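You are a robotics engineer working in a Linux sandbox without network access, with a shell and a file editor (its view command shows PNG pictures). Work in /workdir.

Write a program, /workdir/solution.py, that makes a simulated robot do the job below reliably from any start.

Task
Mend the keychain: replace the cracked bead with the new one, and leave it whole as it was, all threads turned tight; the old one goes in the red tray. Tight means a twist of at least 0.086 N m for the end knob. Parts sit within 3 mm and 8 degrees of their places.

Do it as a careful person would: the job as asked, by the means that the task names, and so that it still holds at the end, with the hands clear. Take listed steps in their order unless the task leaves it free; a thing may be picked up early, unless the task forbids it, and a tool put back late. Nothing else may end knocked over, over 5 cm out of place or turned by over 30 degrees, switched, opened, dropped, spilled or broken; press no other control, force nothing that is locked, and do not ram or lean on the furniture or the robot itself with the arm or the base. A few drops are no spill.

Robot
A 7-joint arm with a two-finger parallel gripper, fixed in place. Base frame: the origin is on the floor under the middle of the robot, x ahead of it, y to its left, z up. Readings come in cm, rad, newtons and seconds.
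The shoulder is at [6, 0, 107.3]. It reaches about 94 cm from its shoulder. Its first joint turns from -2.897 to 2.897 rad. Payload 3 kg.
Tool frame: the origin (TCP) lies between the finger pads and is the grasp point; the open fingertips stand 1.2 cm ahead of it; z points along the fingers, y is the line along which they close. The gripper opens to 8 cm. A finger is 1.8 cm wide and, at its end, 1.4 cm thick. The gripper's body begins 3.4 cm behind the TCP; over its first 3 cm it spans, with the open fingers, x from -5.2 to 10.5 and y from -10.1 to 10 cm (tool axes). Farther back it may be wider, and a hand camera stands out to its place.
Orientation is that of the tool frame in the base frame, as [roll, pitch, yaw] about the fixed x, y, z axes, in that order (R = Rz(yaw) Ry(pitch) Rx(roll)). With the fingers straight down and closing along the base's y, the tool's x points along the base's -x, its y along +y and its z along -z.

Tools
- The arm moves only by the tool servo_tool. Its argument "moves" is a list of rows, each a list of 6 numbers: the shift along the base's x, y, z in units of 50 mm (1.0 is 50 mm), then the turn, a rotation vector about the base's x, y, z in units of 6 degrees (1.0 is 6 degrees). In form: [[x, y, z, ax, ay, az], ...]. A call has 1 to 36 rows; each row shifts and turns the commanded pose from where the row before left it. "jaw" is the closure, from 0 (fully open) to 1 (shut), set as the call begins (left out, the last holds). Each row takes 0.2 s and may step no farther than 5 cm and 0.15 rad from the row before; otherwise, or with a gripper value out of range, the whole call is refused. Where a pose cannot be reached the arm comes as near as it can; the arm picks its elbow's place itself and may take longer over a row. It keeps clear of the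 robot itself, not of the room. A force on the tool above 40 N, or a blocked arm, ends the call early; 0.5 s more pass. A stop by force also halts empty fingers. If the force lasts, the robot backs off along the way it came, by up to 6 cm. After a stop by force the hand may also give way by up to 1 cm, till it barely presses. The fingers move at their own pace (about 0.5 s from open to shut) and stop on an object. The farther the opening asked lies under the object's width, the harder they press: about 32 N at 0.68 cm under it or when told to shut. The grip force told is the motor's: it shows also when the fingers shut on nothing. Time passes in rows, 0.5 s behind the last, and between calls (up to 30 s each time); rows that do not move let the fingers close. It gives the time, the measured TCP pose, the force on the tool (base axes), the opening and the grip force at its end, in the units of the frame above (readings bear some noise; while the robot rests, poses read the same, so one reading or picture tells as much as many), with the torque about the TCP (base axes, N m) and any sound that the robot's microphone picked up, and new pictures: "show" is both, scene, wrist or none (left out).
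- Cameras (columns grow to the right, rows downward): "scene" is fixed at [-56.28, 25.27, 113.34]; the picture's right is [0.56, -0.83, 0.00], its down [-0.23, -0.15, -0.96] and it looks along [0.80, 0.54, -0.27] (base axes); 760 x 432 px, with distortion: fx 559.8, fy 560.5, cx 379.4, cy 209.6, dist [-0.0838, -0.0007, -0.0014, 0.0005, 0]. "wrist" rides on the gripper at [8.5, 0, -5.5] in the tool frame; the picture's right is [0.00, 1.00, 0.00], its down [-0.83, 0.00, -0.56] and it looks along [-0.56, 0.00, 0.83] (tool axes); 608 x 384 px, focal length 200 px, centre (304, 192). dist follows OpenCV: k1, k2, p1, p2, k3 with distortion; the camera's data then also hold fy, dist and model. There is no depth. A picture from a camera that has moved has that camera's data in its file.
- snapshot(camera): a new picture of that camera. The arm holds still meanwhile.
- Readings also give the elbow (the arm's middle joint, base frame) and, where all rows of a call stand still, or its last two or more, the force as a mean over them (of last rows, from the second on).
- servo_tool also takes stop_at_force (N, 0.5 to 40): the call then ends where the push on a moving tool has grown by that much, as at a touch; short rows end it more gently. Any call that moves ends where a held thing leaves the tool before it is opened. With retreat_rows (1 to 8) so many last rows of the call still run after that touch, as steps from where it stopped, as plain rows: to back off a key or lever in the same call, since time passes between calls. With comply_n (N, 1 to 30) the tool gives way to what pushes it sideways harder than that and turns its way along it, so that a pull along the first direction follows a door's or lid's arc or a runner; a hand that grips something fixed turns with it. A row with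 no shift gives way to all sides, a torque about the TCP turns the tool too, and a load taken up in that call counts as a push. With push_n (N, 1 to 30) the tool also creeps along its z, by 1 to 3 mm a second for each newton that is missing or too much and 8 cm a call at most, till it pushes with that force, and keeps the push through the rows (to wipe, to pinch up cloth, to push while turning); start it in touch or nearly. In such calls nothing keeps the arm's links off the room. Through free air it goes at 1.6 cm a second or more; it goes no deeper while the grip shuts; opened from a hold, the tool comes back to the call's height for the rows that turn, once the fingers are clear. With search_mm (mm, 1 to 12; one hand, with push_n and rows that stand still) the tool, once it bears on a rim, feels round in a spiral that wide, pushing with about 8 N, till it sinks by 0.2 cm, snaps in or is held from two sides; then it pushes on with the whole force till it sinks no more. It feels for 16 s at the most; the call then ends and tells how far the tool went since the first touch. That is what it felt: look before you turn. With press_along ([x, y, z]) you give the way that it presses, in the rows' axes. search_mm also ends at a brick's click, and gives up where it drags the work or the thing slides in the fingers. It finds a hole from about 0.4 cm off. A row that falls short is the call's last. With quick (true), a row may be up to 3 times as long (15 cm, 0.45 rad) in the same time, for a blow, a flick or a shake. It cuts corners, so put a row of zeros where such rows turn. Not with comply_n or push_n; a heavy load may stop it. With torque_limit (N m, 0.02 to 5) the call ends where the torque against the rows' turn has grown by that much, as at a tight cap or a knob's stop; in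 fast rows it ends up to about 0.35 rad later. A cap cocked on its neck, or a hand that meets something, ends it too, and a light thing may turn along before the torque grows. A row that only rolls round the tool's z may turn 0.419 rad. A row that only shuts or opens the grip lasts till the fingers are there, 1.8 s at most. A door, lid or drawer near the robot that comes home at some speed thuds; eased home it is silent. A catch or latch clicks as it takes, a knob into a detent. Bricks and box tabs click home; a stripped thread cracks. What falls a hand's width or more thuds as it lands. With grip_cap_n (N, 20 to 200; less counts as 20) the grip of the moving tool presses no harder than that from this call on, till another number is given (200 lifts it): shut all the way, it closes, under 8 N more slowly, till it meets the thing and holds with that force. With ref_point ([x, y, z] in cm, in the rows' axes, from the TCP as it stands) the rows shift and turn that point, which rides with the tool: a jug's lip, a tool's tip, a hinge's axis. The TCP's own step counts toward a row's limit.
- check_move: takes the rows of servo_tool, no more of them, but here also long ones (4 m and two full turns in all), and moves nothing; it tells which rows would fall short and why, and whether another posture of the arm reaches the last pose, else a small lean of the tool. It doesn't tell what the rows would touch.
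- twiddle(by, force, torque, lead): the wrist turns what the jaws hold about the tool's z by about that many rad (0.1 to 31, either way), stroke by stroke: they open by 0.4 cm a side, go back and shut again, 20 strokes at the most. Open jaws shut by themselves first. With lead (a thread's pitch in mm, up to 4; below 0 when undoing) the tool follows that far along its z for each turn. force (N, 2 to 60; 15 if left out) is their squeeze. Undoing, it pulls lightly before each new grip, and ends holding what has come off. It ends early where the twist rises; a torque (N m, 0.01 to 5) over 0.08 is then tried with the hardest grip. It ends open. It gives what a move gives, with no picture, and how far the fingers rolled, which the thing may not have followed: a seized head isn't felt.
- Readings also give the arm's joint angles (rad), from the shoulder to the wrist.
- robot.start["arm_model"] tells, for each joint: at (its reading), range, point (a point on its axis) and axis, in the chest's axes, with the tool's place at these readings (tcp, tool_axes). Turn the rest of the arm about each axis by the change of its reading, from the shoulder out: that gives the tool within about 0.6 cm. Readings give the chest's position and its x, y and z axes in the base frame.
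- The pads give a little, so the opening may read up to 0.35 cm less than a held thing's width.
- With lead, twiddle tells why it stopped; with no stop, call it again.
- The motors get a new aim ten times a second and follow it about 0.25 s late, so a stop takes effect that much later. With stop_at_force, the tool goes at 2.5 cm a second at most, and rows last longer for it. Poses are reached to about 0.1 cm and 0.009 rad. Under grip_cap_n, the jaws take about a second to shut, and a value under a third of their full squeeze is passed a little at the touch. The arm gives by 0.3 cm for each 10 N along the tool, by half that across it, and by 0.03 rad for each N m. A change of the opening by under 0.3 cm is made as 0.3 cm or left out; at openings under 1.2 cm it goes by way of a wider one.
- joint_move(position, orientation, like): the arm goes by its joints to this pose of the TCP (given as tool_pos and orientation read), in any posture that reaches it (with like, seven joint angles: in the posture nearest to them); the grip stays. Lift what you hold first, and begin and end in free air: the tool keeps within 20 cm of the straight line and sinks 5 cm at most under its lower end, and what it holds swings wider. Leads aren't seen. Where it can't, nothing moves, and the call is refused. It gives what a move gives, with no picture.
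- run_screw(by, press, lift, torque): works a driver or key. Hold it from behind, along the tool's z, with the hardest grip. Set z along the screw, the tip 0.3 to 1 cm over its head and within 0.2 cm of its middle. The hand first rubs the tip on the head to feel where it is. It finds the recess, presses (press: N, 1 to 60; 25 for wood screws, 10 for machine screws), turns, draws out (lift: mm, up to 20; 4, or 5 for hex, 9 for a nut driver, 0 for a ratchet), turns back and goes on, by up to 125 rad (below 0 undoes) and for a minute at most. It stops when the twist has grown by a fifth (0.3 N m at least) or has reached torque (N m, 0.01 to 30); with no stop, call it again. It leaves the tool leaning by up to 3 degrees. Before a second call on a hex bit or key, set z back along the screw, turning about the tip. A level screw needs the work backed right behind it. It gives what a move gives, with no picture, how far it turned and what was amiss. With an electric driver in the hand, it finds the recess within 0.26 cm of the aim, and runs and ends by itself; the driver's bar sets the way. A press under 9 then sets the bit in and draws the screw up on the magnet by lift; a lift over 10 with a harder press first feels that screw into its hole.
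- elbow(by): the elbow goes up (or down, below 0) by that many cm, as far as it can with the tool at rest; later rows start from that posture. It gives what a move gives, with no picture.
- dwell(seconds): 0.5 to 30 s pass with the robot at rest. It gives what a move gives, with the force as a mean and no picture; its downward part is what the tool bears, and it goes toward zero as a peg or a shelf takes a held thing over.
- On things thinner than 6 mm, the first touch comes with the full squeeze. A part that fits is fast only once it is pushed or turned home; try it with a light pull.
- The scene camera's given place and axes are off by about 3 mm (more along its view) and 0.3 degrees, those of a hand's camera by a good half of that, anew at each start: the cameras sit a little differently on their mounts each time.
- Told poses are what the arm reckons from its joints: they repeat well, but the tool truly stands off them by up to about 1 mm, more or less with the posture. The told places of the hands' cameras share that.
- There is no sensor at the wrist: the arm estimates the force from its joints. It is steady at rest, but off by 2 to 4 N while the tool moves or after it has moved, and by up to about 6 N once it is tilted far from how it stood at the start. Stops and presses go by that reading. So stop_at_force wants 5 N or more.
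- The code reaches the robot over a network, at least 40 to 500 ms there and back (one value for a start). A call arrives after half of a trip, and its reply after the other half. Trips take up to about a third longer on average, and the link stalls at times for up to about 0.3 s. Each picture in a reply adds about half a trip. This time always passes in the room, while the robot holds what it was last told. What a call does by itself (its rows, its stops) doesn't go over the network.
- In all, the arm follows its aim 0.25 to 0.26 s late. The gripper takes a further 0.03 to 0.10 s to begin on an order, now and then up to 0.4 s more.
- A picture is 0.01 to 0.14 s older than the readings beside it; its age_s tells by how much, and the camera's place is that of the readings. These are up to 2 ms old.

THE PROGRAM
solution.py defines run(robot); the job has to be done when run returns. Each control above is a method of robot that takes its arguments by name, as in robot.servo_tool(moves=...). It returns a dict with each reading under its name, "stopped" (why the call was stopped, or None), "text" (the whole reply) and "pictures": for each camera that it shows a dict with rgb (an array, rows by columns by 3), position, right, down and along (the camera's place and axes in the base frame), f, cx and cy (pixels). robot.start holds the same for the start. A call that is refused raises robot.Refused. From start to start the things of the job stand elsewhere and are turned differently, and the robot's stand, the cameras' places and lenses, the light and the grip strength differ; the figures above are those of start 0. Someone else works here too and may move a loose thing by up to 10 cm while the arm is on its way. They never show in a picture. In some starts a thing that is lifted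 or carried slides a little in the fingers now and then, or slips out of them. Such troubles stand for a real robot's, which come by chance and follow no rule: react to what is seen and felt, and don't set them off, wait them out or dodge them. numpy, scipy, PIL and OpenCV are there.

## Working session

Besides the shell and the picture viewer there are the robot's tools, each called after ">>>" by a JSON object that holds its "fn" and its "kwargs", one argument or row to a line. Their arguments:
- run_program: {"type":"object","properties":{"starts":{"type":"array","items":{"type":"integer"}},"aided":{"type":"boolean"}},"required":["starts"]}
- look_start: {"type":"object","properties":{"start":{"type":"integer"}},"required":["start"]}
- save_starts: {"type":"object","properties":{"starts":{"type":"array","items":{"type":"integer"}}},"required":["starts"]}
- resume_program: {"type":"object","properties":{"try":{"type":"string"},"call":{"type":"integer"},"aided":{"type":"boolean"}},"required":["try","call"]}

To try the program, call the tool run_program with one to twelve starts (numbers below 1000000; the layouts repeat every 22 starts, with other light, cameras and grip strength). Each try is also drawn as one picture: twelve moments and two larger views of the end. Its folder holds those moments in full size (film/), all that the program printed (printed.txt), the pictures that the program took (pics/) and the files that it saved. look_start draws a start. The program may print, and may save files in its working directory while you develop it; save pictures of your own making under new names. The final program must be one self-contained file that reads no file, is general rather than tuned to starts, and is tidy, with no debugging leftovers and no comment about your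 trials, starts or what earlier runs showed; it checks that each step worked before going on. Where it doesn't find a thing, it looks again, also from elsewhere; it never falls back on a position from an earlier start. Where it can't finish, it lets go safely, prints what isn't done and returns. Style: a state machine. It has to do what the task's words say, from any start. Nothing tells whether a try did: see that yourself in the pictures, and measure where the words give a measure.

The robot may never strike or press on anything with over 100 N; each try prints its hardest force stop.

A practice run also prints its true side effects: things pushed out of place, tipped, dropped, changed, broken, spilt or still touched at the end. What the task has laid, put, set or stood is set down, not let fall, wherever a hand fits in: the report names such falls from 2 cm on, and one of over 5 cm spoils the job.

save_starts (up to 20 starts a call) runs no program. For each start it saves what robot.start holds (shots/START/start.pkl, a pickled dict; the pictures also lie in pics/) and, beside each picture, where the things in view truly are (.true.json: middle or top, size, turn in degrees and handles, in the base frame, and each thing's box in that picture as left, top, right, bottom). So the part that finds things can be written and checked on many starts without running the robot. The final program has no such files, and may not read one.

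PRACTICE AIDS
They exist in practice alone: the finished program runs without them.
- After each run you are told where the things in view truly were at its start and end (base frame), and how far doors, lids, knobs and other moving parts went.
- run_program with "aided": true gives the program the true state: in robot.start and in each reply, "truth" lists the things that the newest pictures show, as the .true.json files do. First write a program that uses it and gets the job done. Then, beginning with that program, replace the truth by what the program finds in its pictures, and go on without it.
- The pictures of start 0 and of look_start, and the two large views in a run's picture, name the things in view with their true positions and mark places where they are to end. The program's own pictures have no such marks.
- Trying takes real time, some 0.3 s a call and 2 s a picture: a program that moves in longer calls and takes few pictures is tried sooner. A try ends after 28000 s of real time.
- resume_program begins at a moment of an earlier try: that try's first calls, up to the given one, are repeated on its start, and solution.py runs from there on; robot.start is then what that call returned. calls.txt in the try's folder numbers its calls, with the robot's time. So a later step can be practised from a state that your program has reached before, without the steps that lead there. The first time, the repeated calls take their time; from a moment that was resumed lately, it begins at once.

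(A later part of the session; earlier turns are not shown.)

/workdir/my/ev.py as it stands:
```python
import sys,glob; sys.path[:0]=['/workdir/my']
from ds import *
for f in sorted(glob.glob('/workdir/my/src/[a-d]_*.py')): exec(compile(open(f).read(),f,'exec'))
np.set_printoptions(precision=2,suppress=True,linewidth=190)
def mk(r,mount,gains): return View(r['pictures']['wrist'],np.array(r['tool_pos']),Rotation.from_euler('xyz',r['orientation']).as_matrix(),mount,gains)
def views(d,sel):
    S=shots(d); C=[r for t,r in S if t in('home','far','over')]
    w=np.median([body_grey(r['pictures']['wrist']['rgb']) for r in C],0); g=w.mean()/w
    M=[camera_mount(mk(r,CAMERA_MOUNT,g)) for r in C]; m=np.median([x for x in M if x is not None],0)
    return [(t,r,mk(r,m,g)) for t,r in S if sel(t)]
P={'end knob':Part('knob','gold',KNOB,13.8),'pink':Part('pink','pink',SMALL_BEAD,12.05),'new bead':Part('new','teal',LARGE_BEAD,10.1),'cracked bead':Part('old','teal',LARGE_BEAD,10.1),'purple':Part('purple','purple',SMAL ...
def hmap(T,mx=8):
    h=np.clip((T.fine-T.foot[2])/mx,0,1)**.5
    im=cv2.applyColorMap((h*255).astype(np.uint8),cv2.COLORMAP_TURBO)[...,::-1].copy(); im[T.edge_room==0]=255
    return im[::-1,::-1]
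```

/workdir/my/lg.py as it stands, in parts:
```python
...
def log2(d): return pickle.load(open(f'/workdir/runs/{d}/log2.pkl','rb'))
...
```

```bash
cd /workdir/my && cat src/a_vision.py; cat dev.py inj_fall.py sub.py lg.py sh.py cut.py
```

```text
"""Replace the cracked bead of a keychain that stands upright in its holder.

The knob is unscrewed, the knob and the pink bead are put aside, the cracked bead goes into the red
tray, and the new bead, the pink bead and the knob go back on. Everything is found with the wrist
camera. Lengths are in cm and angles in rad, in the base frame unless said otherwise.
"""
from collections import Counter
from contextlib import suppress
from dataclasses import dataclass
from enum import Enum, auto
from itertools import islice, product
from typing import NamedTuple

import cv2
import numpy as np
from scipy import ndimage
from scipy.optimize import least_squares
from scipy.spatial.transform import Rotation

UP = np.array([0.0, 0.0, 1.0])

# The robot. Points of the hand are in the tool frame.
SHOULDER = np.array([6.0, 0.0, 107.3])
WRIST_BACK, WRIST_ASIDE, WRIST_REACH = 20.7, 8.8, 70.6
TURN_RANGE = (-1.8, 3.2)                     # heading of the hand less the azimuth of the arm
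PITCH_RANGE = (-0.48, 0.76)                  # beyond these the hand meets the surface it works on
CAMERA_MOUNT = np.array([8.5, 0.0, -5.5])
OPEN_PADS = np.array([[-0.166, -4.592, 0.327], [-0.166, 4.592, 0.327]])

# Colours as (lowest hue, highest hue, least saturation, most saturation).
COLOURS = {
    "pink": (312, 348, 0.35, 1.0),
    "teal": (165, 195, 0.45, 1.0),
    "gold": (30, 75, 0.38, 1.0),
    "brass": (39, 75, 0.38, 1.0),            # the part of gold that wood does not share
    "rod": (15, 75, 0.3, 1.0),               # gold that mirrors the beads
    "purple": (252, 290, 0.35, 1.0),
    "red": (349, 368, 0.65, 1.0),
    "wood": (24, 39, 0.45, 0.85),
    "board": (235, 300, 0.06, 0.3),
    "chip": (0, 60, 0.08, 0.4),
}


class Trouble(Exception):
    """A step did not work; the state machine looks again and repeats it."""


def unit(v):
    return v / np.linalg.norm(v, axis=-1, keepdims=True)


def level_distance(a, b):
    return np.linalg.norm((a - b)[..., :2], axis=-1)


def at_height(point, z):
    return np.array([point[0], point[1], z])


def direction(angle):
    return np.array([np.cos(angle), np.sin(angle), 0.0])


def azimuth(point):
    """The direction of a point from the shoulder; the cut lies behind the robot's right side."""
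    return (np.arctan2(point[1] - SHOULDER[1], point[0] - SHOULDER[0]) + 2) % (2 * np.pi) - 2


def cross_axes(axis):
    u = unit(np.cross(axis, [1.0, 0.0, 0.0] if abs(axis[0]) < 0.8 else [0.0, 1.0, 0.0]))
    return np.array([u, np.cross(axis, u)])


def ring(axis, count):
    t = np.linspace(0, 2 * np.pi, count, endpoint=False)
    return np.c_[np.cos(t), np.sin(t)] @ cross_axes(axis)


# ---------------------------------------------------------------------------------------------
# The parts
# ---------------------------------------------------------------------------------------------

@dataclass(eq=False)
class Part:
    """A convex solid of revolution, with the pose in which it was last seen."""
    name: str
    colour: str
    profile: np.ndarray          # (radius, height) of its rings
    seat: float                  # height of its middle over the table when it is on the bar
    centre: np.ndarray = None
    axis: np.ndarray = None

    @property
    def radius(self):
        return self.profile[:, 0].max()

    @property
    def half_height(self):
        return self.profile[:, 1].max()

    @property
    def telling_colour(self):
        return "brass" if self.colour == "gold" else self.colour

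    @property
    def reversible(self):
        return self.profile[-1, 0] > 0

    @property
    def rests(self):
        """The tilts at which it can lie."""
        return np.radians([0, 45, 58, 74, 90] + ([] if self.reversible else [106, 122, 135, 180]))

    def surface(self, centre, axis):
        rings = self.profile[:, None, :1] * ring(axis, 32) + self.profile[:, None, 1:] * axis
        return centre + rings.reshape(-1, 3)

    def extent(self, cosine):
        """How far it reaches from its middle in directions with this cosine to its axis."""
        cosine = np.clip(cosine, -1, 1)[..., None]
        return (self.profile[:, 0] * np.sqrt(1 - cosine ** 2) + self.profile[:, 1] * cosine).max(-1)


def barrel(radius, half_height):
    z = np.linspace(-1, 1, 9)
    return np.c_[radius * np.sqrt(1 - 0.62 * z * z), half_height * z]


SMALL_BEAD = barrel(1.015, 0.85)
LARGE_BEAD = barrel(1.274, 1.1)
KNOB = np.array([[0.65, -0.9], [0.96, -0.6], [0.96, 0.25], [0.72, 0.76], [0.0, 0.9]])
ROD_END = np.array([[0.2, -0.5], [0.2, -0.12], [0.12, 0.0]])
ROD_TOP = 13.5


# ---------------------------------------------------------------------------------------------
# Pictures
# ---------------------------------------------------------------------------------------------

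class View:
    """A white-balanced wrist picture with the place of its camera."""

    def __init__(self, picture, tool, rotation, mount, gains):
        self.rgb = (picture["rgb"] * gains / 255).astype(np.float32)
        self.hsv = cv2.cvtColor(self.rgb, cv2.COLOR_RGB2HSV)
        self.axes = np.array([picture["right"], picture["down"], picture["along"]])
        self.tool, self.rotation = tool, rotation
        self.eye = tool + rotation @ mount
        self.focal = picture["f"]
        self.middle = np.array([picture["cx"], picture["cy"]]) - 0.5
        self.masks = {}

    def project(self, points):
        local = (points - self.eye) @ self.axes.T
        return self.middle + self.focal * local[..., :2] / np.maximum(local[..., 2:], 1e-3)

    def rays(self, pixels):
        flat = (pixels - self.middle) / self.focal
        return unit(flat @ self.axes[:2] + self.axes[2])

    def select(self, low, high, least, most):
        hue, saturation, value = np.moveaxis(self.hsv, -1, 0)
        inside = ((hue - low) % 360 < high - low) & (saturation > least) & (saturation <= most)
        return (inside & (value > 0.1)).astype(np.float32)

    def mask(self, colour):
        if colour not in self.masks:
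            self.masks[colour] = self.select(*COLOURS[colour])
        return self.masks[colour]

    def read(self, image, points):
        """The values of an image where these points of the room appear (0 outside it)."""
        return sample(image, self.project(points))

    def blobs(self, colour):
        """The middles, in pixels, of the patches of a colour."""
        mask = cv2.morphologyEx(self.mask(colour), cv2.MORPH_CLOSE, np.ones((3, 3)))
        _, _, stats, middles = cv2.connectedComponentsWithStats(mask.astype(np.uint8))
        return middles[1:][stats[1:, 4] >= 5]


def sample(image, pixels):
    grid = np.clip(pixels, -9, 9999).astype(np.float32).reshape(len(pixels), -1, 2)
    values = cv2.remap(image, grid, None, cv2.INTER_LINEAR)
    return values.reshape(pixels.shape[:-1] + image.shape[2:])


def body_grey(rgb):
    """The colour of the gripper's grey body, which fills the foot of every wrist picture."""
    return np.median(rgb[-10:-2, 150:-150].reshape(-1, 3), axis=0)


def camera_mount(view):
    """Where the camera truly sits on the hand, from the two black pads of the open fingers."""
    value, rays = view.hsv[..., 2], []
    for pad in OPEN_PADS:
        left, top = (view.project(view.tool + view.rotation @ pad) - 43).astype(int)
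        window = value[top:top + 86, left:left + 86]
        dark = np.percentile(window, 8)
        mask = (window < dark + 0.28 * (body_grey(view.rgb).max() - dark)).astype(np.uint8)
        mask = cv2.morphologyEx(mask, cv2.MORPH_OPEN, np.ones((5, 5)))
        count, _, stats, middles = cv2.connectedComponentsWithStats(mask)
        if count < 2 or not 1000 < stats[1:, 4].max() < 2000:
            return None
        rays.append(view.rays(middles[1 + stats[1:, 4].argmax()] + (left, top)) @ view.rotation)
    across = np.array([np.eye(3) - np.outer(ray, ray) for ray in rays])
    return np.linalg.solve(across.sum(0), np.einsum("ijk,ik->j", across, OPEN_PADS))


OUTLINE_POINTS = 48
FINEST = 16                      # pixels per cm; in closer views, reflections at an edge count for more


def outline(view, points):
    """Evenly spread pixels on the outline of a convex body, and their outward normals."""
    hull = cv2.convexHull(view.project(points).astype(np.float32))[:, 0].astype(float)
    sides = np.roll(hull, -1, axis=0) - hull
    run = np.r_[0, np.cumsum(np.linalg.norm(sides, axis=1))]
    along = (np.arange(OUTLINE_POINTS) + 0.5) / OUTLINE_POINTS * run[-1]
    side = np.searchsorted(run, along) - 1
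    tangents = unit(sides[side])
    return hull[side] + tangents * (along - run[side])[:, None], tangents[:, ::-1] * (1, -1)


def tangent_planes(view, part, centre, axis, reach):
    """Planes through the camera that touch the part, from its edges within reach pixels of a pose.

    Each row holds a plane's outward normal, its offset and the pixels per cm at the part.
    """
    pixels, normals = outline(view, part.surface(centre, axis))
    scale = view.focal / np.linalg.norm(centre - view.eye)

    def across(image, steps):
        return sample(image, pixels[:, None] + steps[:, None] * normals[:, None])

    steps = np.arange(-reach, reach + 0.1, 0.5) * max(1, scale / FINEST)
    fall = sum(weight * (across(view.mask(part.colour), steps - d)
                         - across(view.mask(part.colour), steps + d))
               for d, weight in ((0.25, 0.3), (1, 1), (2, 1)))
    best = np.argmax(fall - 0.03 * np.abs(steps), axis=1)
    found = fall[np.arange(len(best)), best] > 1.5
    pixels = pixels + steps[best, None] * normals
    for _ in range(2):           # to a fraction of a pixel: where the two colours mix evenly
        chroma = across(view.rgb, np.linspace(-2.5, 2.5, 11))
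        chroma -= chroma.mean(-1, keepdims=True)
        chroma -= chroma[:, -2:].mean(1, keepdims=True)
        inner = chroma[:, :2].mean(1)
        contrast = (inner ** 2).sum(1) + 1e-9
        share = np.clip(np.einsum("ijk,ik->ij", chroma, inner) / contrast[:, None], 0, 1)
        pixels = pixels + (share.sum(1) / 2 - 2.75)[:, None] * normals
    found &= contrast > 0.06 ** 2
    planes = unit(np.c_[normals * view.focal, ((view.middle - pixels) * normals).sum(1)] @ view.axes)
    return np.c_[planes, planes @ view.eye, np.full(len(planes), min(scale, FINEST))][found]


def misfit(planes, part, centre, axis):
    """By how many pixels each edge lies outside the part in this pose."""
    normals = planes[:, :3]
    return (planes[:, 3] - normals @ centre - part.extent(normals @ axis)) * planes[:, 4]


class Sighting(NamedTuple):
    centre: np.ndarray
    axis: np.ndarray
    score: float                 # share of the outline that the pictures bear out


def fit_part(views, part, centre, axis=UP, spread=(1, 1, 1), frame=np.eye(3), reach=6):
    """Fit a part's outline in the views. Its middle is known to spread along the frame's axes."""
    known = centre
    for reach in (reach, (reach + 2) / 2, 2):
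        planes = np.vstack([tangent_planes(v, part, centre, axis, reach) for v in views])

        def residuals(c):
            errors = misfit(planes, part, c, axis)
            softened = np.sign(errors) * np.sqrt(np.log1p((4 * errors / reach) ** 2)) * reach / 4
            return np.r_[softened, (c - known) @ frame / spread]

        centre = least_squares(residuals, centre, x_scale=0.1).x
    hits = np.sum(np.abs(misfit(planes, part, centre, axis)) < 1.4)
    return Sighting(centre, axis, hits / (OUTLINE_POINTS * len(views)))


def likeliest(views, part, places):
    """The place at which the views agree best on a patch of the part's colour and size."""
    votes = 1.0
    for view in views:
        size = view.focal * part.radius / np.linalg.norm(places.mean(0) - view.eye)
        blurred = cv2.GaussianBlur(view.mask(part.telling_colour), (0, 0), 0.5 * size)
        votes = votes * (0.05 + view.read(blurred, places))
    return places[np.argmax(votes)]


def roundness(view, part, places):
    """How well the part's colour fills its outline at each place, less how far it spills over."""
    sights = unit(places - view.eye)
    sides = unit(np.cross(sights, view.axes[1]))
    circles = part.radius * ring(UP, 12)[:, :2] @ np.stack([sides, np.cross(sights, sides)], axis=1)
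    core, rim, around = (view.read(view.mask(part.telling_colour), places[:, None] + share * circles).mean(1)
                         for share in (0.35, 0.7, 1.6))
    return (core + rim) / 2 - around


def grid(middle, spans, step):
    steps = [np.arange(-span, span + step / 2, step) for span in spans]
    return middle + np.stack(np.meshgrid(*steps), -1).reshape(-1, 3)


def hole_evidence(views, part, centre, ends):
    """For each direction: above 0 if an end face there would show a hole, below 0 if none."""
    faces = centre + part.half_height * ends
    rings = np.array([ring(end, 12) for end in ends])
    total, weight = 0.0, 0.1
    for view in views:
        facing = np.maximum((unit(view.eye - faces) * ends).sum(1) - 0.25, 0) ** 2
        hole = view.read(view.hsv[..., 2], faces[:, None] + 0.12 * rings).mean(1)
        rim = np.percentile(view.read(view.hsv[..., 2], faces[:, None] + 0.47 * rings), 30, axis=1)
        total = total + facing * (np.clip(1 - hole / np.maximum(rim, 0.05), -0.1, 0.6) - 0.2)
        weight = weight + facing
    return total / weight


def fit_loose_part(views, part, centre):
    """Find a part that may lie any way up, from its outlines and its hole."""
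    rests = [(tilt, turn) for tilt in part.rests
             for turn in np.linspace(0, 2 * np.pi, 1 + int(72 * np.sin(tilt)), endpoint=False)]
    axes = np.array([np.sin(tilt) * direction(turn) + np.cos(tilt) * UP for tilt, turn in rests])
    seen = fit_part(views, part, centre)
    for _ in range(2):
        planes = np.vstack([tangent_planes(v, part, seen.centre, seen.axis, 3) for v in views])
        if len(planes) < 20:
            break
        slopes = planes[:, :3] * planes[:, 4:]
        costs = []
        for axis in axes:
            errors = misfit(planes, part, seen.centre, axis)
            weighted = slopes / (1 + errors[:, None] ** 2)
            errors -= slopes @ np.linalg.solve(weighted.T @ slopes + np.eye(3), weighted.T @ errors)
            costs.append(np.log1p((errors / 0.5) ** 2).mean())
        below, above = (hole_evidence(views, part, seen.centre, end * axes) for end in (-1, 1))
        holes = below + (above if part.reversible else -above)
        seen = fit_part(views, part, seen.centre, axes[np.argmin(costs - 0.4 * holes)], reach=3)
    return seen


def damaged_share(views, part, centre, axis):
    """The share of a bead's side that shows thin dark cracks or pale chipped spots in most views."""
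    sides = np.array([ring(axis, 120)] * 13)
    heights = np.linspace(-0.75, 0.75, 13)[:, None, None] * part.half_height
    points = centre + sides * np.interp(heights, *part.profile.T[::-1]) + heights * axis
    shares = []
    for view in views:
        size = 1 + 2 * round(0.14 * view.focal / np.linalg.norm(centre - view.eye))
        filled = cv2.morphologyEx(view.hsv[..., 2], cv2.MORPH_CLOSE, np.ones((size, size)))
        damage = np.maximum(view.hsv[..., 2] < 0.8 * filled, view.mask("chip"))
        facing = (unit(view.eye - points) * unit(points - centre)).sum(-1) > 0.6
        shares.append(view.read(damage, points)[facing].sum() / max(facing.sum(), 1))
    return np.percentile(shares, 35)


def find_rod(views, rod, pivot, tips, lowest):
    """Of these places for the tip of a rod, the one that has its colour in line with the pivot."""
    shares = (np.linspace(lowest, tips[0, 2] - 0.15, 8) - pivot[2]) / (tips[0, 2] - pivot[2])
    lines = pivot + shares[:, None] * (tips - pivot)[:, None]
    votes = np.prod([view.read(cv2.GaussianBlur(view.mask(rod.colour), (0, 0), 2), lines).mean(1)
                     for view in views], axis=0)
    return fit_part(views, rod, tips[np.argmax(votes)], spread=(0.1, 0.1, 0.02), reach=3)


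def find_keychain(views, pink, others):
    """The foot of the bar: under a pink patch that has the other parts' colours in line with it."""
    best, foot = 0.3, None
    for view in views:
        for pixel in view.blobs(pink.colour):
            feet = view.eye + np.outer(np.arange(10, 90, 0.2), view.rays(pixel)) - pink.seat * UP
            votes = [np.mean([v.read(v.mask(part.colour), feet + part.seat * UP + shift)
                              for shift in grid(0, (0.3, 0.3, 0), 0.6) for v in views], axis=0)
                     for part in (pink, *others)]
            score = np.prod(votes, axis=0) ** (1 / len(votes))
            if score.max() > best:
                best, foot = score.max(), feet[score.argmax()]
    return foot


# ======================= development wrapper =======================
import pickle, sys, time, traceback
np.set_printoptions(precision=2, suppress=True, linewidth=200)
class Proxy:
    def __init__(s, robot):
        s.r = robot; s.start = robot.start; s.Refused = robot.Refused; s.log = [('start', {}, dict(robot.start))]; s.truth = {}; s.t = 0; s.out = open('notes.txt', 'w'); s.hook = None
    def say(s, *a):
        print('[%d %.0f]' % (len(s.log) - 1, s.t), *a, file=s.out, flush=True)
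    def __getattr__(s, name):
        def call(**kw):
            tag = '/'.join([f.name for f in traceback.extract_stack()[:-1] if f.name not in ('run', 'wrapped', '<module>', 'servo', 'follow', 'picture', 'stand') and 'solution' in f.filename])
            if s.hook: s.hook(name, kw, tag)
            r = getattr(s.r, name)(**kw)
            s.log.append((tag, kw, dict(r))); s.t = r.get('time', s.t)
            if r.get('pictures') and r.get('truth'): s.truth = r['truth']
            snd = [l for l in r['text'].split('\n') if 'sound' in l]
            if snd or (r.get('stopped') and ('feel' not in tag or 'as much' not in r['stopped'])): s.say('  !', tag, (r.get('stopped') or '')[:70], snd, r.get('fingers rolled', ''))
            return r
        return call
def true_of(px, part, centre):
    n = 'small bead' if part.name in ('pink bead', 'purple bead') else part.name
    L = [t for t in px.truth if t['name'] == n]
    if not L: return ''
    t = min(L, key=lambda t: np.linalg.norm(np.array(t['centre']) - centre))
    return 'err %s tilt %s yaw %s' % (centre - t['centre'], t['tilt'], t['yaw'])
def trace(px):
    def wrap(name, after):
        f = getattr(Job, name)
        def wrapped(self, *a, **k):
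            r = f(self, *a, **k); m = after(self, r, *a, **k)
            if m is not None: px.say(name, m)
            return r
        setattr(Job, name, wrapped)
    tl = lambda p: round(float(np.degrees(np.arccos(np.clip(p.axis[2], -1, 1)))))
    wrap('seen_on_bar', lambda s, r, v, p, **k: f'{p.name} ' + (f'{p.centre - s.foot} {true_of(px, p, p.centre)}' if r else 'no'))
    wrap('examine', lambda s, r, p, pl: f'{p.name} at {pl} ' + (f'-> {p.centre} tilt {tl(p)} | {true_of(px, p, p.centre)}' if r else 'no'))
    wrap('pull', lambda s, r, *a: r)
    wrap('survey', lambda s, r, *a: a)
    wrap('bar_tip', lambda s, r, v: r - s.foot)
    wrap('best_grasp', lambda s, r, p: f'{r[0].position - p.centre} turn {r[0].heading - azimuth(r[0].position):.2f} pitch {r[0].pitch:.2f} gap {r[1]:.1f} room {s.terrain.room(*r):.1f}')
    wrap('free_spot', lambda s, r, p: f'{r[0]} turn {r[1] - azimuth(r[0]):.2f} pitch {p:.2f} from bar {level_distance(r[0], s.foot):.1f}')
    wrap('take', lambda s, r, p: None if len(px.log) > 3 and 'unscrew' in px.log[-1][0] else f'{p.name} {s.hold.centre} {s.hold.axis} gap {s.arm.gap}')
    wrap('check_hold', lambda s, r: f'{s.hold.centre} {true_of(px, s.hold.part, s.arm.position + s.arm.rotation @ s.hold.centre)}')
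    wrap('let_go', lambda s, r: '')
    for st in list(State)[:-1]: wrap(st.name.lower(), lambda s, r: f'=> {r.name}')
    off = Job.offers
    def offers(self, *a, **k):
        for d in off(self, *a, **k):
            px.say('offer depth %.2f' % d); yield d
    Job.offers = offers
def inject(px, job): pass
def run(robot):
    px = Proxy(robot); trace(px); job = Job(px); inject(px, job)
    said = []
    globals()['print'] = lambda *a, **k: __import__('builtins').print(*a, **k) if k else (px.say('>>', *a), said.append(str(a[0])))
    try: job.run()
    except Exception:
        px.say(traceback.format_exc()); print('CRASH', traceback.format_exc()[-90:])
    finally:
        print(len(said) - 1, 'troubles;', said[-1][:80], flush=True); pickle.dump(px.log, open('log2.pkl', 'wb'))
_grip = Arm.grip
def grip(self, force=GRIP_FORCE):
    if force == 20 and self.robot.truth:
        self.look(); self.robot.say('before twist', [t['yaw'] for t in self.robot.truth if t['name'] in ('end knob', 'keychain bar')])
    _grip(self, force)
Arm.grip = grip
ATTEMPTS = 30
SEED = 1
def inject(px, job):
    rng = np.random.default_rng(int(abs(px.start['tool_pos'][0]) * 100) + SEED); left = {job.knob: 3, job.pink: 2, job.new: 2, job.cracked: 1}
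    f = Arm.servo
    def servo(self, rows, **o):
        h = job.hold
        if h and not o and len(rows) >= 8 and left[h.part] and self.gap > 1.2 and rng.random() < 0.6 and 'travel' in [x.name for x in traceback.extract_stack()]:
            left[h.part] -= 1; k = int(rng.integers(1, len(rows) - 3)); f(self, rows[:k])
            px.say('INJECT fall', h.part.name, self.position - job.foot)
            f(self, rows[k:k + 4], jaw=0.5); job.let_go(); raise Trouble('injected')
        return f(self, rows, **o)
    Arm.servo = servo
def sub(p,pairs):
    s=open(p).read()
    for a,b in pairs:
        assert s.count(a)==1,(p,a,s.count(a))
        s=s.replace(a,b)
    open(p,'w').write(s)
from ev import *
def log2(d): return pickle.load(open(f'/workdir/runs/{d}/log2.pkl','rb'))
def pics(d,a=0,b=9999): return [(i,t,r) for i,(t,kw,r) in enumerate(log2(d)) if a<=i<=b and r.get('pictures') and 'wrist' in r['pictures']]
def cal2(d):
    C=[r for i,t,r in pics(d) if t.startswith('find') and r['finger_gap']>7.9][:7]
    w=body_grey(C[0]['pictures']['wrist']['rgb']); g=w.mean()/w
    M=[camera_mount(mk(r,CAMERA_MOUNT,g)) for r in C]; return np.median([x for x in M if x is not None],0),g
def views2(d,a,b):
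    m,g=cal2(d); return [(i,r,mk(r,m,g)) for i,t,r in pics(d,a,b)]
if __name__=='__main__':
    d,a,b=sys.argv[1],int(sys.argv[2]),int(sys.argv[3])
    box=tuple(map(int,sys.argv[4].split(','))) if len(sys.argv)>4 else None
    L=[(f'{i} '+'/'.join(t.split('/')[-3:]),r['pictures']['wrist']['rgb']) for i,t,r in pics(d,a,b)]
    sheet(L,box=box,scale=float(sys.argv[5]) if len(sys.argv)>5 else 1,cols=int(sys.argv[6]) if len(sys.argv)>6 else 3)
from ev import *
def cut(n):
    G,m,g=pickle.load(open(f'/tmp/cut_{n}.pkl','rb')); return [(i,t,r,mk(r,m,g)) for i,t,r in G]
if __name__=='__main__':
    it=[]
    for n in sys.argv[1:]:
        it+=[(f'{n[4:]} {i}',r['pictures']['wrist']['rgb']) for i,t,r,v in cut(n)]
    sheet(it,box=(124,0,484,260),cols=4)
"""cut.py RUN name:a-b ...  -> /tmp/cut_RUN_name.pkl with (replies, tags, mount, gains, foot)"""
from lg import *
import lg
d=sys.argv[1]; L=log2(d); lg.log2=lambda d_:L
m,g=cal2(d)
foot=None
for s in sys.argv[2:]:
    n,r=s.split(':'); a,b=map(int,r.split('-'))
    G=[(i,t,r) for i,t,r in pics(d,a,b)]
    pickle.dump((G,m,g),open(f'/tmp/cut_{d}_{n}.pkl','wb')); print(n,[(i,t.split('/')[-2]) for i,t,r in G])
```

```bash
cd /workdir/my && ls ../runs | tail -20; tail -60 ../runs/028_start18/notes.txt | cut -c1-200; cat > t30.py <<'E'
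from lg import *
d=sys.argv[1]; a,b=int(sys.argv[2]),int(sys.argv[3])
L=log2(d)
for i in range(a,b):
    t,kw,r=L[i]
    if 'tool_pos' not in r: print(i,t); continue
    print(i,'/'.join(t.split('/')[-3:]),len(kw.get('moves',[])),np.round(r['tool_pos'],1),np.round(r['joint angles'],2),np.round(r['elbow'],0),(r['stopped'] or '')[:80])
E
python t30.py 028_start18 255 280; python - <<'E'
import sys; sys.path.insert(0,'/workdir/my')
from lg import *
L=log2('028_start18')
for i in (267,268,270): print(i,L[i][2]['text'][:700]); print()
print([j['range'] for j in L[0][2]['arm_model']['joints']] if isinstance(L[0][2]['arm_model'],dict) else L[0][2]['arm_model'])
E
```

```text
022_start7
023_start0
023_start3
024_start0
024_start3
025_start0
025_start3
025_start7
026_start15
026_start29
026_start33
026_start35
027_start33
027_start35
028_start1
028_start12
028_start18
028_start2
028_start21
028_start35
[163 290] check_hold [ 0.06 -0.    0.5 ] err [-0.07  0.01 -0.14] tilt 85 yaw 35.0
[166 294] let_go 
[178 321] examine end knob at [42.15 33.55 75.01] -> [42.11 33.55 74.96] tilt 90 | err [ 0.01 -0.05 -0.04] tilt 90 yaw 31.0
[178 321] best_grasp [-0.12  0.16  0.47] turn -1.70 pitch -0.40 gap 3.3 room 1.9
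[183 330] take end knob [0.05 0.   0.53] [ 0.92  0.04 -0.39] gap 1.96
[184 332] free_spot [44.27 28.13 73.92] turn -1.40 pitch 0.76 from bar 17.7
[187 336] INJECT fall end knob [  2.92 -17.45   6.03]
[189 339] let_go 
[189 339] >> Trying to put the end knob aside: injected
[208 378] examine end knob at [44.19 28.15 77.69] -> [41.7  30.9  74.93] tilt 90 | err [-0.    0.   -0.07] tilt 90 yaw 42.0
[208 378] best_grasp [ 0.31 -0.35  0.53] turn -1.54 pitch 0.72 gap 3.3 room 9.7
[213 388] take end knob [-0.01  0.    0.71] [-0.75  0.06 -0.66] gap 1.92
[214 390] free_spot [45.85 26.91 73.92] turn -1.40 pitch -0.48 from bar 19.2
[218 396] check_hold [-0.02 -0.    0.71] err [-0.01 -0.07 -0.05] tilt 21 yaw 78.0
[221 401] let_go 
[233 424] examine end knob at [45.84 26.97 75.03] -> [45.55 27.3  74.92] tilt 0 | err [-0.05 -0.    0.02] tilt 0 yaw 80.0
[233 424] park_knob => PARK_PINK
[241 439] seen_on_bar pink bead [-0.05  0.05 12.04] err [-0.   -0.07 -0.04] tilt 0 yaw -42.0
[245 448] take pink bead [-0.   -0.    0.39] [ 0. -0. -1.] gap 1.91
[247 450] free_spot [42.16 33.57 73.92] turn 0.10 pitch 0.00 from bar 12.0
[248 451] INJECT fall pink bead [-0.03  0.08 17.4 ]
[250 454] let_go 
[250 454] >> Trying to put the pink bead aside: injected
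[261 476] examine pink bead at [41.52 42.23 90.94] no
[267 491] >> Trying to put the pink bead aside: the arm fell short of its aim
[277 513] >> Trying to put the pink bead aside: the arm fell short of its aim
[281 517] >> Trying to put the pink bead aside: the arm fell short of its aim
[285 521] >> Trying to put the pink bead aside: the arm fell short of its aim
[289 527] >> Trying to put the pink bead aside: the arm fell short of its aim
[293 532] >> Trying to put the pink bead aside: the arm fell short of its aim
[304 550] examine pink bead at [41.52 42.23 90.94] no
[310 564] >> Trying to put the pink bead aside: the arm fell short of its aim
[320 586] >> Trying to put the pink bead aside: the arm fell short of its aim
[324 590] >> Trying to put the pink bead aside: the arm fell short of its aim
[328 594] >> Trying to put the pink bead aside: the arm fell short of its aim
[339 612] examine pink bead at [41.52 42.23 90.94] no
[345 626] >> Trying to put the pink bead aside: the arm fell short of its aim
[355 648] >> Trying to put the pink bead aside: the arm fell short of its aim
[359 652] >> Trying to put the pink bead aside: the arm fell short of its aim
[370 670] examine pink bead at [41.52 42.23 90.94] no
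[376 684] >> Trying to put the pink bead aside: the arm fell short of its aim
[386 705] >> Trying to put the pink bead aside: the arm fell short of its aim
[390 710] >> Trying to put the pink bead aside: the arm fell short of its aim
[394 714] >> Trying to put the pink bead aside: the arm fell short of its aim
[398 718] >> Trying to put the pink bead aside: the arm fell short of its aim
[402 722] >> Trying to put the pink bead aside: the arm fell short of its aim
[406 726] >> Trying to put the pink bead aside: the arm fell short of its aim
[417 744] examine pink bead at [41.52 42.23 90.94] no
[423 758] >> Trying to put the pink bead aside: the arm fell short of its aim
[433 780] >> Trying to put the pink bead aside: the arm fell short of its aim
[437 784] >> Trying to put the pink bead aside: the arm fell short of its aim
[441 789] >> Trying to put the pink bead aside: the arm fell short of its aim
[452 806] examine pink bead at [41.52 42.23 90.94] no
[458 820] >> Trying to put the pink bead aside: the arm fell short of its aim
[468 842] >> Trying to put the pink bead aside: the arm fell short of its aim
[472 846] >> Trying to put the pink bead aside: the arm fell short of its aim
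[476 851] >> Trying to put the pink bead aside: the arm fell short of its aim
[487 868] examine pink bead at [41.52 42.23 90.94] no
[493 882] >> Trying to put the pink bead aside: the arm fell short of its aim
[498 889] >> Not done: put the pink bead aside; put the cracked bead in the red tray; thread the new bead; thread the pink bead; start the end knob on its thread; tighten the end knob; check the keych
255 locate/examine/look 1 [44.9 38.7 78.6] [ 0.43  0.54  0.3   2.19  0.33  0.47 -1.92] [ 26.  12. 130.] 
256 locate/examine/travel 11 [40.  37.5 78.6] [ 0.61  0.46  0.3   2.44  0.78 -0.03 -1.18] [ 22.  14. 132.] 
257 locate/examine/look 1 [40.  37.4 78.6] [ 0.61  0.46  0.3   2.44  0.78 -0.03 -1.18] [ 22.  14. 132.] 
258 locate/examine/travel 12 [36.7 41.2 83.9] [ 1.98  0.53 -0.88  2.44  0.73  0.23  0.29] [  4.  21. 132.] 
259 locate/examine/look 1 [36.7 41.2 83.9] [ 1.98  0.53 -0.88  2.44  0.73  0.23  0.29] [  4.  21. 132.] 
260 locate/examine/travel 16 [46.  37.4 84.8] [ 1.81  0.72 -1.05  2.17  0.91  0.8   0.98] [  7.  25. 128.] 
261 locate/examine/look 1 [45.9 37.4 84.8] [ 1.81  0.72 -1.05  2.17  0.91  0.8   0.98] [  7.  25. 128.] 
262 survey/views_from_above/move 9 [ 45.9  37.4 106. ] [ 2.22  0.5  -1.62  2.06  0.54  1.17  1.19] [  4.  17. 135.] 
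263 survey/views_from_above/move 14 [ 31.6  32.9 105.9] [ 1.82 -0.58 -0.83  2.49 -0.47  1.11  0.38] [ 15. -11. 137.] 
264 survey/views_from_above/look 1 [ 31.6  32.9 105.9] [ 1.82 -0.58 -0.83  2.48 -0.47  1.11  0.38] [ 15. -11. 137.] 
265 survey/views_from_above/move 9 [ 52.2  33.4 105.9] [ 2.53 -0.28 -1.82  1.99 -0.31  1.1  -0.07] [ 19.   0. 137.] 
266 survey/views_from_above/look 1 [ 52.2  33.4 105.9] [ 2.52 -0.28 -1.82  1.99 -0.31  1.1  -0.07] [ 19.   0. 137.] 
267 survey/views_from_above/move 13 [ 30.5  50.2 106. ] [ 2.85 -0.52 -1.57  2.02 -0.58  1.18  0.62] [ 23.   3. 135.] 
268 recover/open 1 [ 30.5  50.2 106. ] [ 2.85 -0.52 -1.57  2.02 -0.58  1.18  0.61] [ 24.   3. 135.] 
269 recover/rise/move 1 [ 30.5  50.2 106. ] [ 2.85 -0.52 -1.57  2.02 -0.58  1.18  0.61] [ 24.   3. 135.] 
270 park/locate/open 1 [ 30.5  50.2 106. ] [ 2.85 -0.52 -1.57  2.02 -0.58  1.18  0.61] [ 24.   3. 135.] 
271 locate/examine/travel 24 [45.  38.6 78.6] [ 2.63 -1.29 -1.94  2.09 -1.22  0.92 -0.96] [ 37.  -8. 113.] 
272 locate/examine/look 1 [45.  38.6 78.6] [ 2.63 -1.29 -1.94  2.09 -1.22  0.92 -0.96] [ 37.  -8. 113.] 
273 locate/examine/travel 11 [40.  37.5 78.6] [ 2.63 -1.08 -2.04  2.34 -1.68  0.64  0.54] [ 35.  -8. 119.] 
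274 locate/examine/look 1 [40.  37.5 78.6] [ 2.63 -1.08 -2.03  2.34 -1.68  0.64  0.54] [ 35.  -8. 119.] 
275 locate/examine/travel 12 [36.5 41.1 83.9] [ 2.78 -0.94 -1.85  2.35 -1.61  0.99  1.78] [ 34.  -2. 124.] 
276 locate/examine/look 1 [36.6 41.1 83.9] [ 2.78 -0.94 -1.85  2.35 -1.61  0.99  1.78] [ 34.  -2. 124.] 
277 locate/examine/travel 16 [44.7 37.8 85.4] [ 2.85 -0.68 -2.08  2.19 -0.92  0.81  2.07] [ 30.   0. 129.] 
278 recover/open 1 [44.7 37.8 85.4] [ 2.85 -0.68 -2.08  2.19 -0.92  0.81  2.07] [ 30.   0. 129.] 
279 recover/rise/move 1 [44.7 37.8 85.4] [ 2.85 -0.68 -2.08  2.19 -0.92  0.81  2.07] [ 30.   0. 129.] 
267 time: 491.3
tool_pos: [30.51, 50.24, 106.03]
orientation: [-3.142, 0.009, -2.236]
contact_force: [0.0, -0.2, -0.3]
ft_torque: [0.09, -0.04, 0.12]
finger_gap: 4.51
grip_force: 0.0
joint angles: [2.852, -0.525, -1.569, 2.021, -0.578, 1.178, 0.616]
elbow: [23.49, 3.4, 134.6]
out of reach, approached as far as the arm can: row 12 (row 12: joint 1 at its end (1 is at the shoulder); short by 2.1 cm and 0.0 rad)
joints allow a turn about the tool's z of: [1.571, -4.189]
chest position: [0.0, -0.01, 107.3]
chest axes: [[1.0, 0.0, 0.0], [0.0, 1.0, 0.0], [0.0, 0.0, 1.0]]

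268 time: 492.3
tool_pos: [30.5, 50.24, 106.04]
orientation: [3.141, 0.009, -2.234]
contact_force: [0.3, -0.4, -0.3]
mean force: [0.29, -0.34, -0.24]
ft_torque: [0.1, -0.02, 0.12]
finger_gap: 4.0
grip_force: 0.0
joint angles: [2.852, -0.525, -1.571, 2.021, -0.576, 1.178, 0.614]
elbow: [23.51, 3.4, 134.69]
joints allow a turn about the tool's z of: [1.571, -4.189]
chest position: [0.0, -0.01, 107.3]
chest axes: [[1.0, 0.0, 0.0], [0.0, 1.0, 0.0], [0.0, 0.0, 1.0]]

270 time: 494.2
tool_pos: [30.5, 50.24, 106.04]
orientation: [3.141, 0.009, -2.234]
contact_force: [0.3, -0.3, -0.3]
mean force: [0.3, -0.34, -0.26]
ft_torque: [0.1, -0.02, 0.12]
finger_gap: 4.51
grip_force: 0.1
joint angles: [2.852, -0.525, -1.571, 2.021, -0.576, 1.178, 0.614]
elbow: [23.51, 3.4, 134.69]
joints allow a turn about the tool's z of: [1.571, -4.189]
chest position: [0.0, -0.01, 107.3]
chest axes: [[1.0, 0.0, 0.0], [0.0, 1.0, 0.0], [0.0, 0.0, 1.0]]
Traceback (most recent call last):
  File "<stdin>", line 5, in <module>
KeyError: 'joints'
```

```bash
cd /workdir/my && cat > t31.py <<'E'
from lg import *
for d in sys.argv[1:]:
    L=log2(d); q=np.array([r['joint angles'] for t,kw,r in L if 'joint angles' in r])
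    print(d,len(q),'q3 pct',np.percentile(q[20:,2],[0,5,25,50,75,95,100]).round(2),'q1',q[20:,0].min().round(2),q[20:,0].max().round(2))
    del L
E
python t31.py 027_start33 028_start35 028_start12 028_start1 028_start2 028_start21 026_start15 026_start29
cat > /workdir/solution.py <<'E'
import numpy as np
def run(robot):
    r=robot.start
    print(r['joint angles'],r['elbow'],r['tool_pos'])
    for by in (30,30,30):
        r=robot.elbow(by=by); print(r['time'],r['joint angles'],r['elbow'],r['tool_pos'],r['orientation'],r['stopped'])
    print(r['text'])
E
```

```text
027_start33 350 q3 pct [-0.61 -0.37 -0.06  0.38  0.66  1.05  1.2 ] q1 -0.34 1.35
028_start35 517 q3 pct [-0.47 -0.4  -0.08  0.17  0.42  0.69  0.94] q1 0.27 1.35
028_start12 577 q3 pct [-0.52 -0.28 -0.02  0.23  0.54  0.77  0.98] q1 0.52 2.1
028_start1 963 q3 pct [-0.17  0.09  0.47  0.72  0.95  1.06  1.94] q1 -0.24 2.0
028_start2 319 q3 pct [-0.84 -0.29  0.14  0.76  2.8   2.81  2.83] q1 -1.45 2.35
028_start21 1173 q3 pct [-0.73 -0.57 -0.44 -0.22 -0.12  0.36  0.66] q1 0.97 2.13
026_start15 1136 q3 pct [-0.7  -0.35  0.09  0.36  0.64  0.92  1.08] q1 0.34 2.2
026_start29 941 q3 pct [-0.63 -0.03  0.32  0.57  0.78  1.01  1.31] q1 0.35 1.98
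```

>>> {"fn": "resume_program", "kwargs": {
  "try": "028_start18",
  "call": 274
}}

```text
start 18: the program ran to its end; ended at 508 s after 3 calls; force stops 0; side effects: none; picture: runs/029_start18/film.png
truly, at the start (base frame, cm): small bead middle [41.4, 45.6, 79.5], turned -45.0 degrees; small bead middle [41.4, 45.6, 81.2], turned -45.0 degrees; spacer bead middle [41.4, 45.6, 82.5], turned -45.0 degrees; new bead middle [25.7, 50.8, 75.7], turned -58.0 degrees; small bead middle [41.4, 45.6, 86.0], turned -45.0 degrees; end knob middle [41.4, 45.6, 87.8], turned -45.0 degrees; cracked bead middle [41.4, 45.6, 84.1], turned -45.0 degrees; red tray top [54.1, 31.5, 74.4], turned -45.0 degrees; keychain bar middle [41.4, 45.6, 81.3], turned -45.0 degrees; large bead middle [30.3, 53.7, 75.7], turned -58.0 degrees; bead peg board middle [23.7, 59.1, 74.7], turned -58.0 degrees; scrap tray middle [54.1, 31.5, 74.9], turned -45.0 degrees
truly, at the end (base frame, cm): small bead middle [41.3, 45.7, 79.5], turned -42.0 degrees; small bead middle [41.3, 45.7, 81.2], turned -42.0 degrees; spacer bead middle [41.3, 45.7, 82.5], turned -42.0 degrees; new bead middle [25.7, 50.8, 75.7], turned -58.0 degrees; small bead middle [41.3, 45.6, 86.0], turned -40.0 degrees; end knob middle [45.6, 27.3, 74.9], turned 80.0 degrees; cracked bead middle [41.3, 45.7, 84.1], turned -43.0 degrees; red tray top [54.1, 31.5, 74.4], turned -45.0 degrees; keychain bar middle [41.3, 45.7, 81.3], turned -42.0 degrees; scrap tray middle [54.1, 31.5, 74.9], turned -45.0 degrees; large bead middle [30.3, 53.7, 75.7], turned -58.0 degrees; bead peg board middle [23.7, 59.1, 74.7], turned -58.0 degrees; leaflet middle [55.6, 61.6, 87.3], turned -34.0 degrees
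[2.628, -1.077, -2.033, 2.335, -1.679, 0.644, 0.539] [35.39, -8.08, 119.02] [40.02, 37.46, 78.55]
506.3 [2.848, -0.798, -2.253, 2.335, -1.508, 0.354, 0.548] [33.0, -1.5, 125.59] [39.98, 37.45, 78.6] [-3.14, 0.302, -1.866] None
507.3 [2.847, -0.799, -2.251, 2.335, -1.508, 0.356, 0.548] [33.0, -1.5, 125.59] [39.99, 37.44, 78.59] [-3.138, 0.3, -1.864] None
508.3 [2.847, -0.799, -2.251, 2.335, -1.508, 0.356, 0.548] [33.0, -1.5, 125.59] [39.99, 37.44, 78.59] [-3.138, 0.3, -1.864] None
time: 508.3
tool_pos: [39.99, 37.44, 78.59]
orientation: [-3.138, 0.3, -1.864]
contact_force: [1.0, 0.2, 0.4]
ft_torque: [0.11, 0.12, -0.02]
finger_gap: 4.51
grip_force: 0.1
joint angles: [2.847, -0.799, -2.251, 2.335, -1.508, 0.356, 0.548]
elbow: [33.0, -1.5, 125.59]
out of reach, approached as far as the arm can: row 1
chest position: [0.0, -0.01, 107.3]
chest axes: [[1.0, 0.0, 0.0], [0.0, 1.0, 0.0], [0.0, 0.0, 1.0]]
```

```bash
cd /workdir/my && python t30.py 028_start2 225 262 | cut -c1-170; grep -n ">>" ../runs/028_start21/notes.txt | cut -c1-150 | head -30
```

```text
225 recover/rise/move 1 [-16.6  52.5  86.6] [-0.78 -0.38  2.78  2.2   0.2   0.51  0.33] [ -5.  15. 134.] 
226 park/locate/open 1 [-16.6  52.5  86.6] [-0.78 -0.38  2.78  2.2   0.2   0.51  0.33] [ -5.  15. 134.] 
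227 locate/examine/travel 15 [-16.6  52.5  86.6] [-0.78 -0.38  2.78  2.2   0.2   0.51  0.33] [ -5.  15. 134.] 
228 recover/open 1 [-16.6  52.5  86.6] [-0.78 -0.38  2.78  2.2   0.2   0.51  0.33] [ -5.  15. 134.] 
229 recover/rise/move 1 [-16.6  52.5  86.6] [-0.77 -0.38  2.77  2.2   0.18  0.51  0.34] [ -5.  15. 134.] 
230 park/locate/open 1 [-16.6  52.5  86.6] [-0.77 -0.38  2.77  2.2   0.18  0.51  0.34] [ -5.  15. 134.] 
231 locate/examine/travel 15 [-16.6  52.5  86.6] [-0.77 -0.38  2.77  2.2   0.18  0.51  0.34] [ -5.  15. 134.] 
232 recover/open 1 [-16.6  52.5  86.6] [-0.77 -0.38  2.77  2.2   0.18  0.51  0.34] [ -5.  15. 134.] 
233 recover/rise/move 1 [-16.6  52.5  86.6] [-0.78 -0.38  2.77  2.2   0.2   0.51  0.33] [ -5.  15. 134.] 
234 park/locate/open 1 [-16.6  52.5  86.6] [-0.78 -0.38  2.77  2.2   0.2   0.51  0.33] [ -5.  15. 134.] 
235 locate/examine/travel 15 [-16.5  52.6  86.5] [-0.78 -0.39  2.78  2.2   0.2   0.5   0.32] [ -5.  15. 134.] 
236 recover/open 1 [-16.5  52.6  86.5] [-0.78 -0.39  2.78  2.2   0.2   0.5   0.32] [ -5.  15. 134.] 
237 recover/rise/move 1 [-16.5  52.6  86.5] [-0.78 -0.39  2.78  2.2   0.2   0.5   0.32] [ -5.  15. 134.] 
238 park/locate/open 1 [-16.5  52.6  86.4] [-0.77 -0.39  2.77  2.2   0.19  0.51  0.34] [ -5.  16. 134.] 
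239 locate/examine/travel 15 [-16.5  52.6  86.3] [-0.81 -0.38  2.8   2.2   0.16  0.5   0.35] [ -5.  16. 134.] 
240 recover/open 1 [-16.5  52.6  86.3] [-0.81 -0.38  2.8   2.2   0.16  0.5   0.35] [ -5.  16. 134.] 
241 recover/rise/move 1 [-16.5  52.6  86.3] [-0.82 -0.38  2.81  2.2   0.18  0.5   0.34] [ -5.  16. 134.] 
242 park/locate/open 1 [-16.5  52.6  86.4] [-0.82 -0.38  2.81  2.2   0.18  0.5   0.34] [ -5.  16. 134.] 
243 locate/examine/travel 15 [-16.4  52.6  86.2] [-0.82 -0.38  2.81  2.2   0.18  0.5   0.34] [ -5.  16. 134.] 
244 recover/open 1 [-16.4  52.6  86.2] [-0.82 -0.38  2.81  2.2   0.18  0.5   0.34] [ -5.  16. 134.] 
245 recover/rise/move 1 [-16.4  52.6  86.2] [-0.81 -0.39  2.8   2.2   0.16  0.5   0.35] [ -5.  16. 134.] 
246 park/locate/open 1 [-16.4  52.6  86.2] [-0.81 -0.39  2.8   2.2   0.16  0.5   0.35] [ -5.  16. 134.] 
247 locate/examine/travel 15 [-16.4  52.6  86.1] [-0.81 -0.39  2.8   2.2   0.17  0.5   0.35] [ -5.  16. 134.] 
248 recover/open 1 [-16.4  52.6  86.1] [-0.81 -0.39  2.8   2.2   0.17  0.5   0.35] [ -5.  16. 134.] 
249 recover/rise/move 1 [-16.4  52.6  86.1] [-0.82 -0.39  2.81  2.2   0.18  0.5   0.34] [ -5.  16. 134.] 
250 park/locate/open 1 [-16.3  52.6  86.1] [-0.82 -0.39  2.81  2.21  0.18  0.49  0.34] [ -5.  16. 134.] 
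251 locate/examine/travel 15 [-16.2  52.7  85.9] [-0.82 -0.39  2.81  2.21  0.18  0.48  0.33] [ -5.  16. 134.] 
252 recover/open 1 [-16.2  52.7  85.9] [-0.82 -0.39  2.81  2.21  0.18  0.48  0.33] [ -5.  16. 134.] 
253 recover/rise/move 1 [-16.2  52.7  85.9] [-0.81 -0.39  2.8   2.2   0.17  0.49  0.34] [ -5.  16. 134.] 
254 park/locate/open 1 [-16.2  52.7  85.9] [-0.81 -0.39  2.8   2.2   0.17  0.49  0.34] [ -5.  16. 134.] 
255 locate/examine/travel 15 [-16.2  52.7  85.9] [-0.81 -0.39  2.8   2.2   0.17  0.49  0.34] [ -5.  16. 134.] 
256 recover/open 1 [-16.2  52.7  85.9] [-0.81 -0.39  2.8   2.21  0.17  0.48  0.35] [ -5.  16. 134.] 
257 recover/rise/move 1 [-16.2  52.7  85.9] [-0.81 -0.39  2.8   2.21  0.17  0.48  0.35] [ -5.  16. 134.] 
258 park/locate/open 1 [-16.2  52.7  85.9] [-0.82 -0.39  2.81  2.21  0.18  0.47  0.33] [ -5.  16. 134.] 
259 locate/examine/travel 15 [-16.2  52.7  85.8] [-0.82 -0.39  2.81  2.21  0.18  0.47  0.33] [ -5.  16. 133.] 
260 recover/open 1 [-16.2  52.7  85.8] [-0.82 -0.39  2.8   2.22  0.18  0.46  0.33] [ -5.  16. 134.] 
261 recover/rise/move 1 [-16.2  52.7  85.8] [-0.82 -0.39  2.8   2.22  0.18  0.46  0.33] [ -5.  16. 134.] stopped in row 1: the arm was blocked (arm near the robot's body)
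20:[112 174] >> Trying to put the end knob aside: injected
24:[149 246] >> Trying to put the end knob aside: the end knob is nowhere to be seen
28:[186 319] >> Trying to put the end knob aside: the end knob is nowhere to be seen
32:[223 394] >> Trying to put the end knob aside: the end knob is nowhere to be seen
36:[251 451] >> Trying to put the end knob aside: stopped in row 2: the arm was blocked (arm near the robot's body); the commanded pose is now the mea
40:[289 528] >> Trying to put the end knob aside: the end knob is nowhere to be seen
44:[317 585] >> Trying to put the end knob aside: stopped in row 2: the arm was blocked (arm near the robot's body); the commanded pose is now the mea
48:[354 661] >> Trying to put the end knob aside: the end knob is nowhere to be seen
52:[391 736] >> Trying to put the end knob aside: the end knob is nowhere to be seen
56:[428 810] >> Trying to put the end knob aside: the end knob is nowhere to be seen
60:[465 884] >> Trying to put the end knob aside: the end knob is nowhere to be seen
64:[502 957] >> Trying to put the end knob aside: the end knob is nowhere to be seen
68:[539 1031] >> Trying to put the end knob aside: the end knob is nowhere to be seen
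72:[576 1104] >> Trying to put the end knob aside: the end knob is nowhere to be seen
76:[613 1178] >> Trying to put the end knob aside: the end knob is nowhere to be seen
80:[650 1252] >> Trying to put the end knob aside: the end knob is nowhere to be seen
84:[687 1328] >> Trying to put the end knob aside: the end knob is nowhere to be seen
88:[724 1404] >> Trying to put the end knob aside: the end knob is nowhere to be seen
92:[761 1478] >> Trying to put the end knob aside: the end knob is nowhere to be seen
96:[798 1551] >> Trying to put the end knob aside: the end knob is nowhere to be seen
100:[835 1626] >> Trying to put the end knob aside: the end knob is nowhere to be seen
104:[872 1699] >> Trying to put the end knob aside: the end knob is nowhere to be seen
108:[909 1773] >> Trying to put the end knob aside: the end knob is nowhere to be seen
112:[946 1847] >> Trying to put the end knob aside: the end knob is nowhere to be seen
116:[983 1921] >> Trying to put the end knob aside: the end knob is nowhere to be seen
120:[1020 1995] >> Trying to put the end knob aside: the end knob is nowhere to be seen
124:[1057 2068] >> Trying to put the end knob aside: the end knob is nowhere to be seen
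128:[1094 2142] >> Trying to put the end knob aside: the end knob is nowhere to be seen
132:[1131 2217] >> Trying to put the end knob aside: the end knob is nowhere to be seen
136:[1168 2291] >> Trying to put the end knob aside: the end knob is nowhere to be seen
```

>>> {"fn": "resume_program", "kwargs": {
  "try": "028_start18",
  "call": 261
}}

```text
start 18: the program ran to its end; ended at 480 s after 3 calls; force stops 0; side effects: none; picture: runs/030_start18/film.png
truly, at the start (base frame, cm): small bead middle [41.4, 45.6, 79.5], turned -45.0 degrees; small bead middle [41.4, 45.6, 81.2], turned -45.0 degrees; spacer bead middle [41.4, 45.6, 82.5], turned -45.0 degrees; new bead middle [25.7, 50.8, 75.7], turned -58.0 degrees; small bead middle [41.4, 45.6, 86.0], turned -45.0 degrees; end knob middle [41.4, 45.6, 87.8], turned -45.0 degrees; cracked bead middle [41.4, 45.6, 84.1], turned -45.0 degrees; red tray top [54.1, 31.5, 74.4], turned -45.0 degrees; keychain bar middle [41.4, 45.6, 81.3], turned -45.0 degrees; large bead middle [30.3, 53.7, 75.7], turned -58.0 degrees; bead peg board middle [23.7, 59.1, 74.7], turned -58.0 degrees; scrap tray middle [54.1, 31.5, 74.9], turned -45.0 degrees
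truly, at the end (base frame, cm): small bead middle [41.3, 45.7, 79.5], turned -42.0 degrees; small bead middle [41.3, 45.7, 81.2], turned -42.0 degrees; spacer bead middle [41.3, 45.7, 82.5], turned -42.0 degrees; new bead middle [25.7, 50.8, 75.7], turned -58.0 degrees; small bead middle [41.3, 45.6, 86.0], turned -40.0 degrees; end knob middle [45.6, 27.3, 74.9], turned 80.0 degrees; cracked bead middle [41.3, 45.7, 84.1], turned -43.0 degrees; red tray top [54.1, 31.5, 74.4], turned -45.0 degrees; keychain bar middle [41.3, 45.7, 81.3], turned -42.0 degrees; scrap tray middle [54.1, 31.5, 74.9], turned -45.0 degrees; large bead middle [30.3, 53.7, 75.7], turned -58.0 degrees; leaflet middle [55.6, 61.6, 87.3], turned -34.0 degrees; bead peg board middle [23.7, 59.1, 74.7], turned -58.0 degrees
[1.806, 0.716, -1.052, 2.168, 0.906, 0.803, 0.984] [7.39, 24.82, 128.52] [45.92, 37.4, 84.81]
478.0 [0.799, 0.36, -0.044, 2.232, 0.021, 0.55, 1.566] [19.4, 13.2, 134.0] [45.93, 37.41, 84.84] [-3.141, 0.005, 2.316] None
479.0 [0.799, 0.36, -0.045, 2.232, 0.024, 0.552, 1.564] [19.39, 13.29, 133.99] [45.92, 37.42, 84.84] [-3.141, 0.003, 2.316] None
480.1 [0.799, 0.36, -0.045, 2.232, 0.024, 0.552, 1.564] [19.39, 13.29, 133.99] [45.92, 37.42, 84.84] [-3.14, 0.003, 2.316] None
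time: 480.1
tool_pos: [45.92, 37.42, 84.84]
orientation: [-3.14, 0.003, 2.316]
contact_force: [0.5, -0.1, -0.6]
ft_torque: [0.07, 0.08, 0.09]
finger_gap: 4.51
grip_force: 0.0
joint angles: [0.799, 0.36, -0.045, 2.232, 0.024, 0.552, 1.564]
elbow: [19.39, 13.29, 133.99]
out of reach, approached as far as the arm can: row 1
chest position: [0.0, -0.01, 107.3]
chest axes: [[1.0, 0.0, 0.0], [0.0, 1.0, 0.0], [0.0, 0.0, 1.0]]
```

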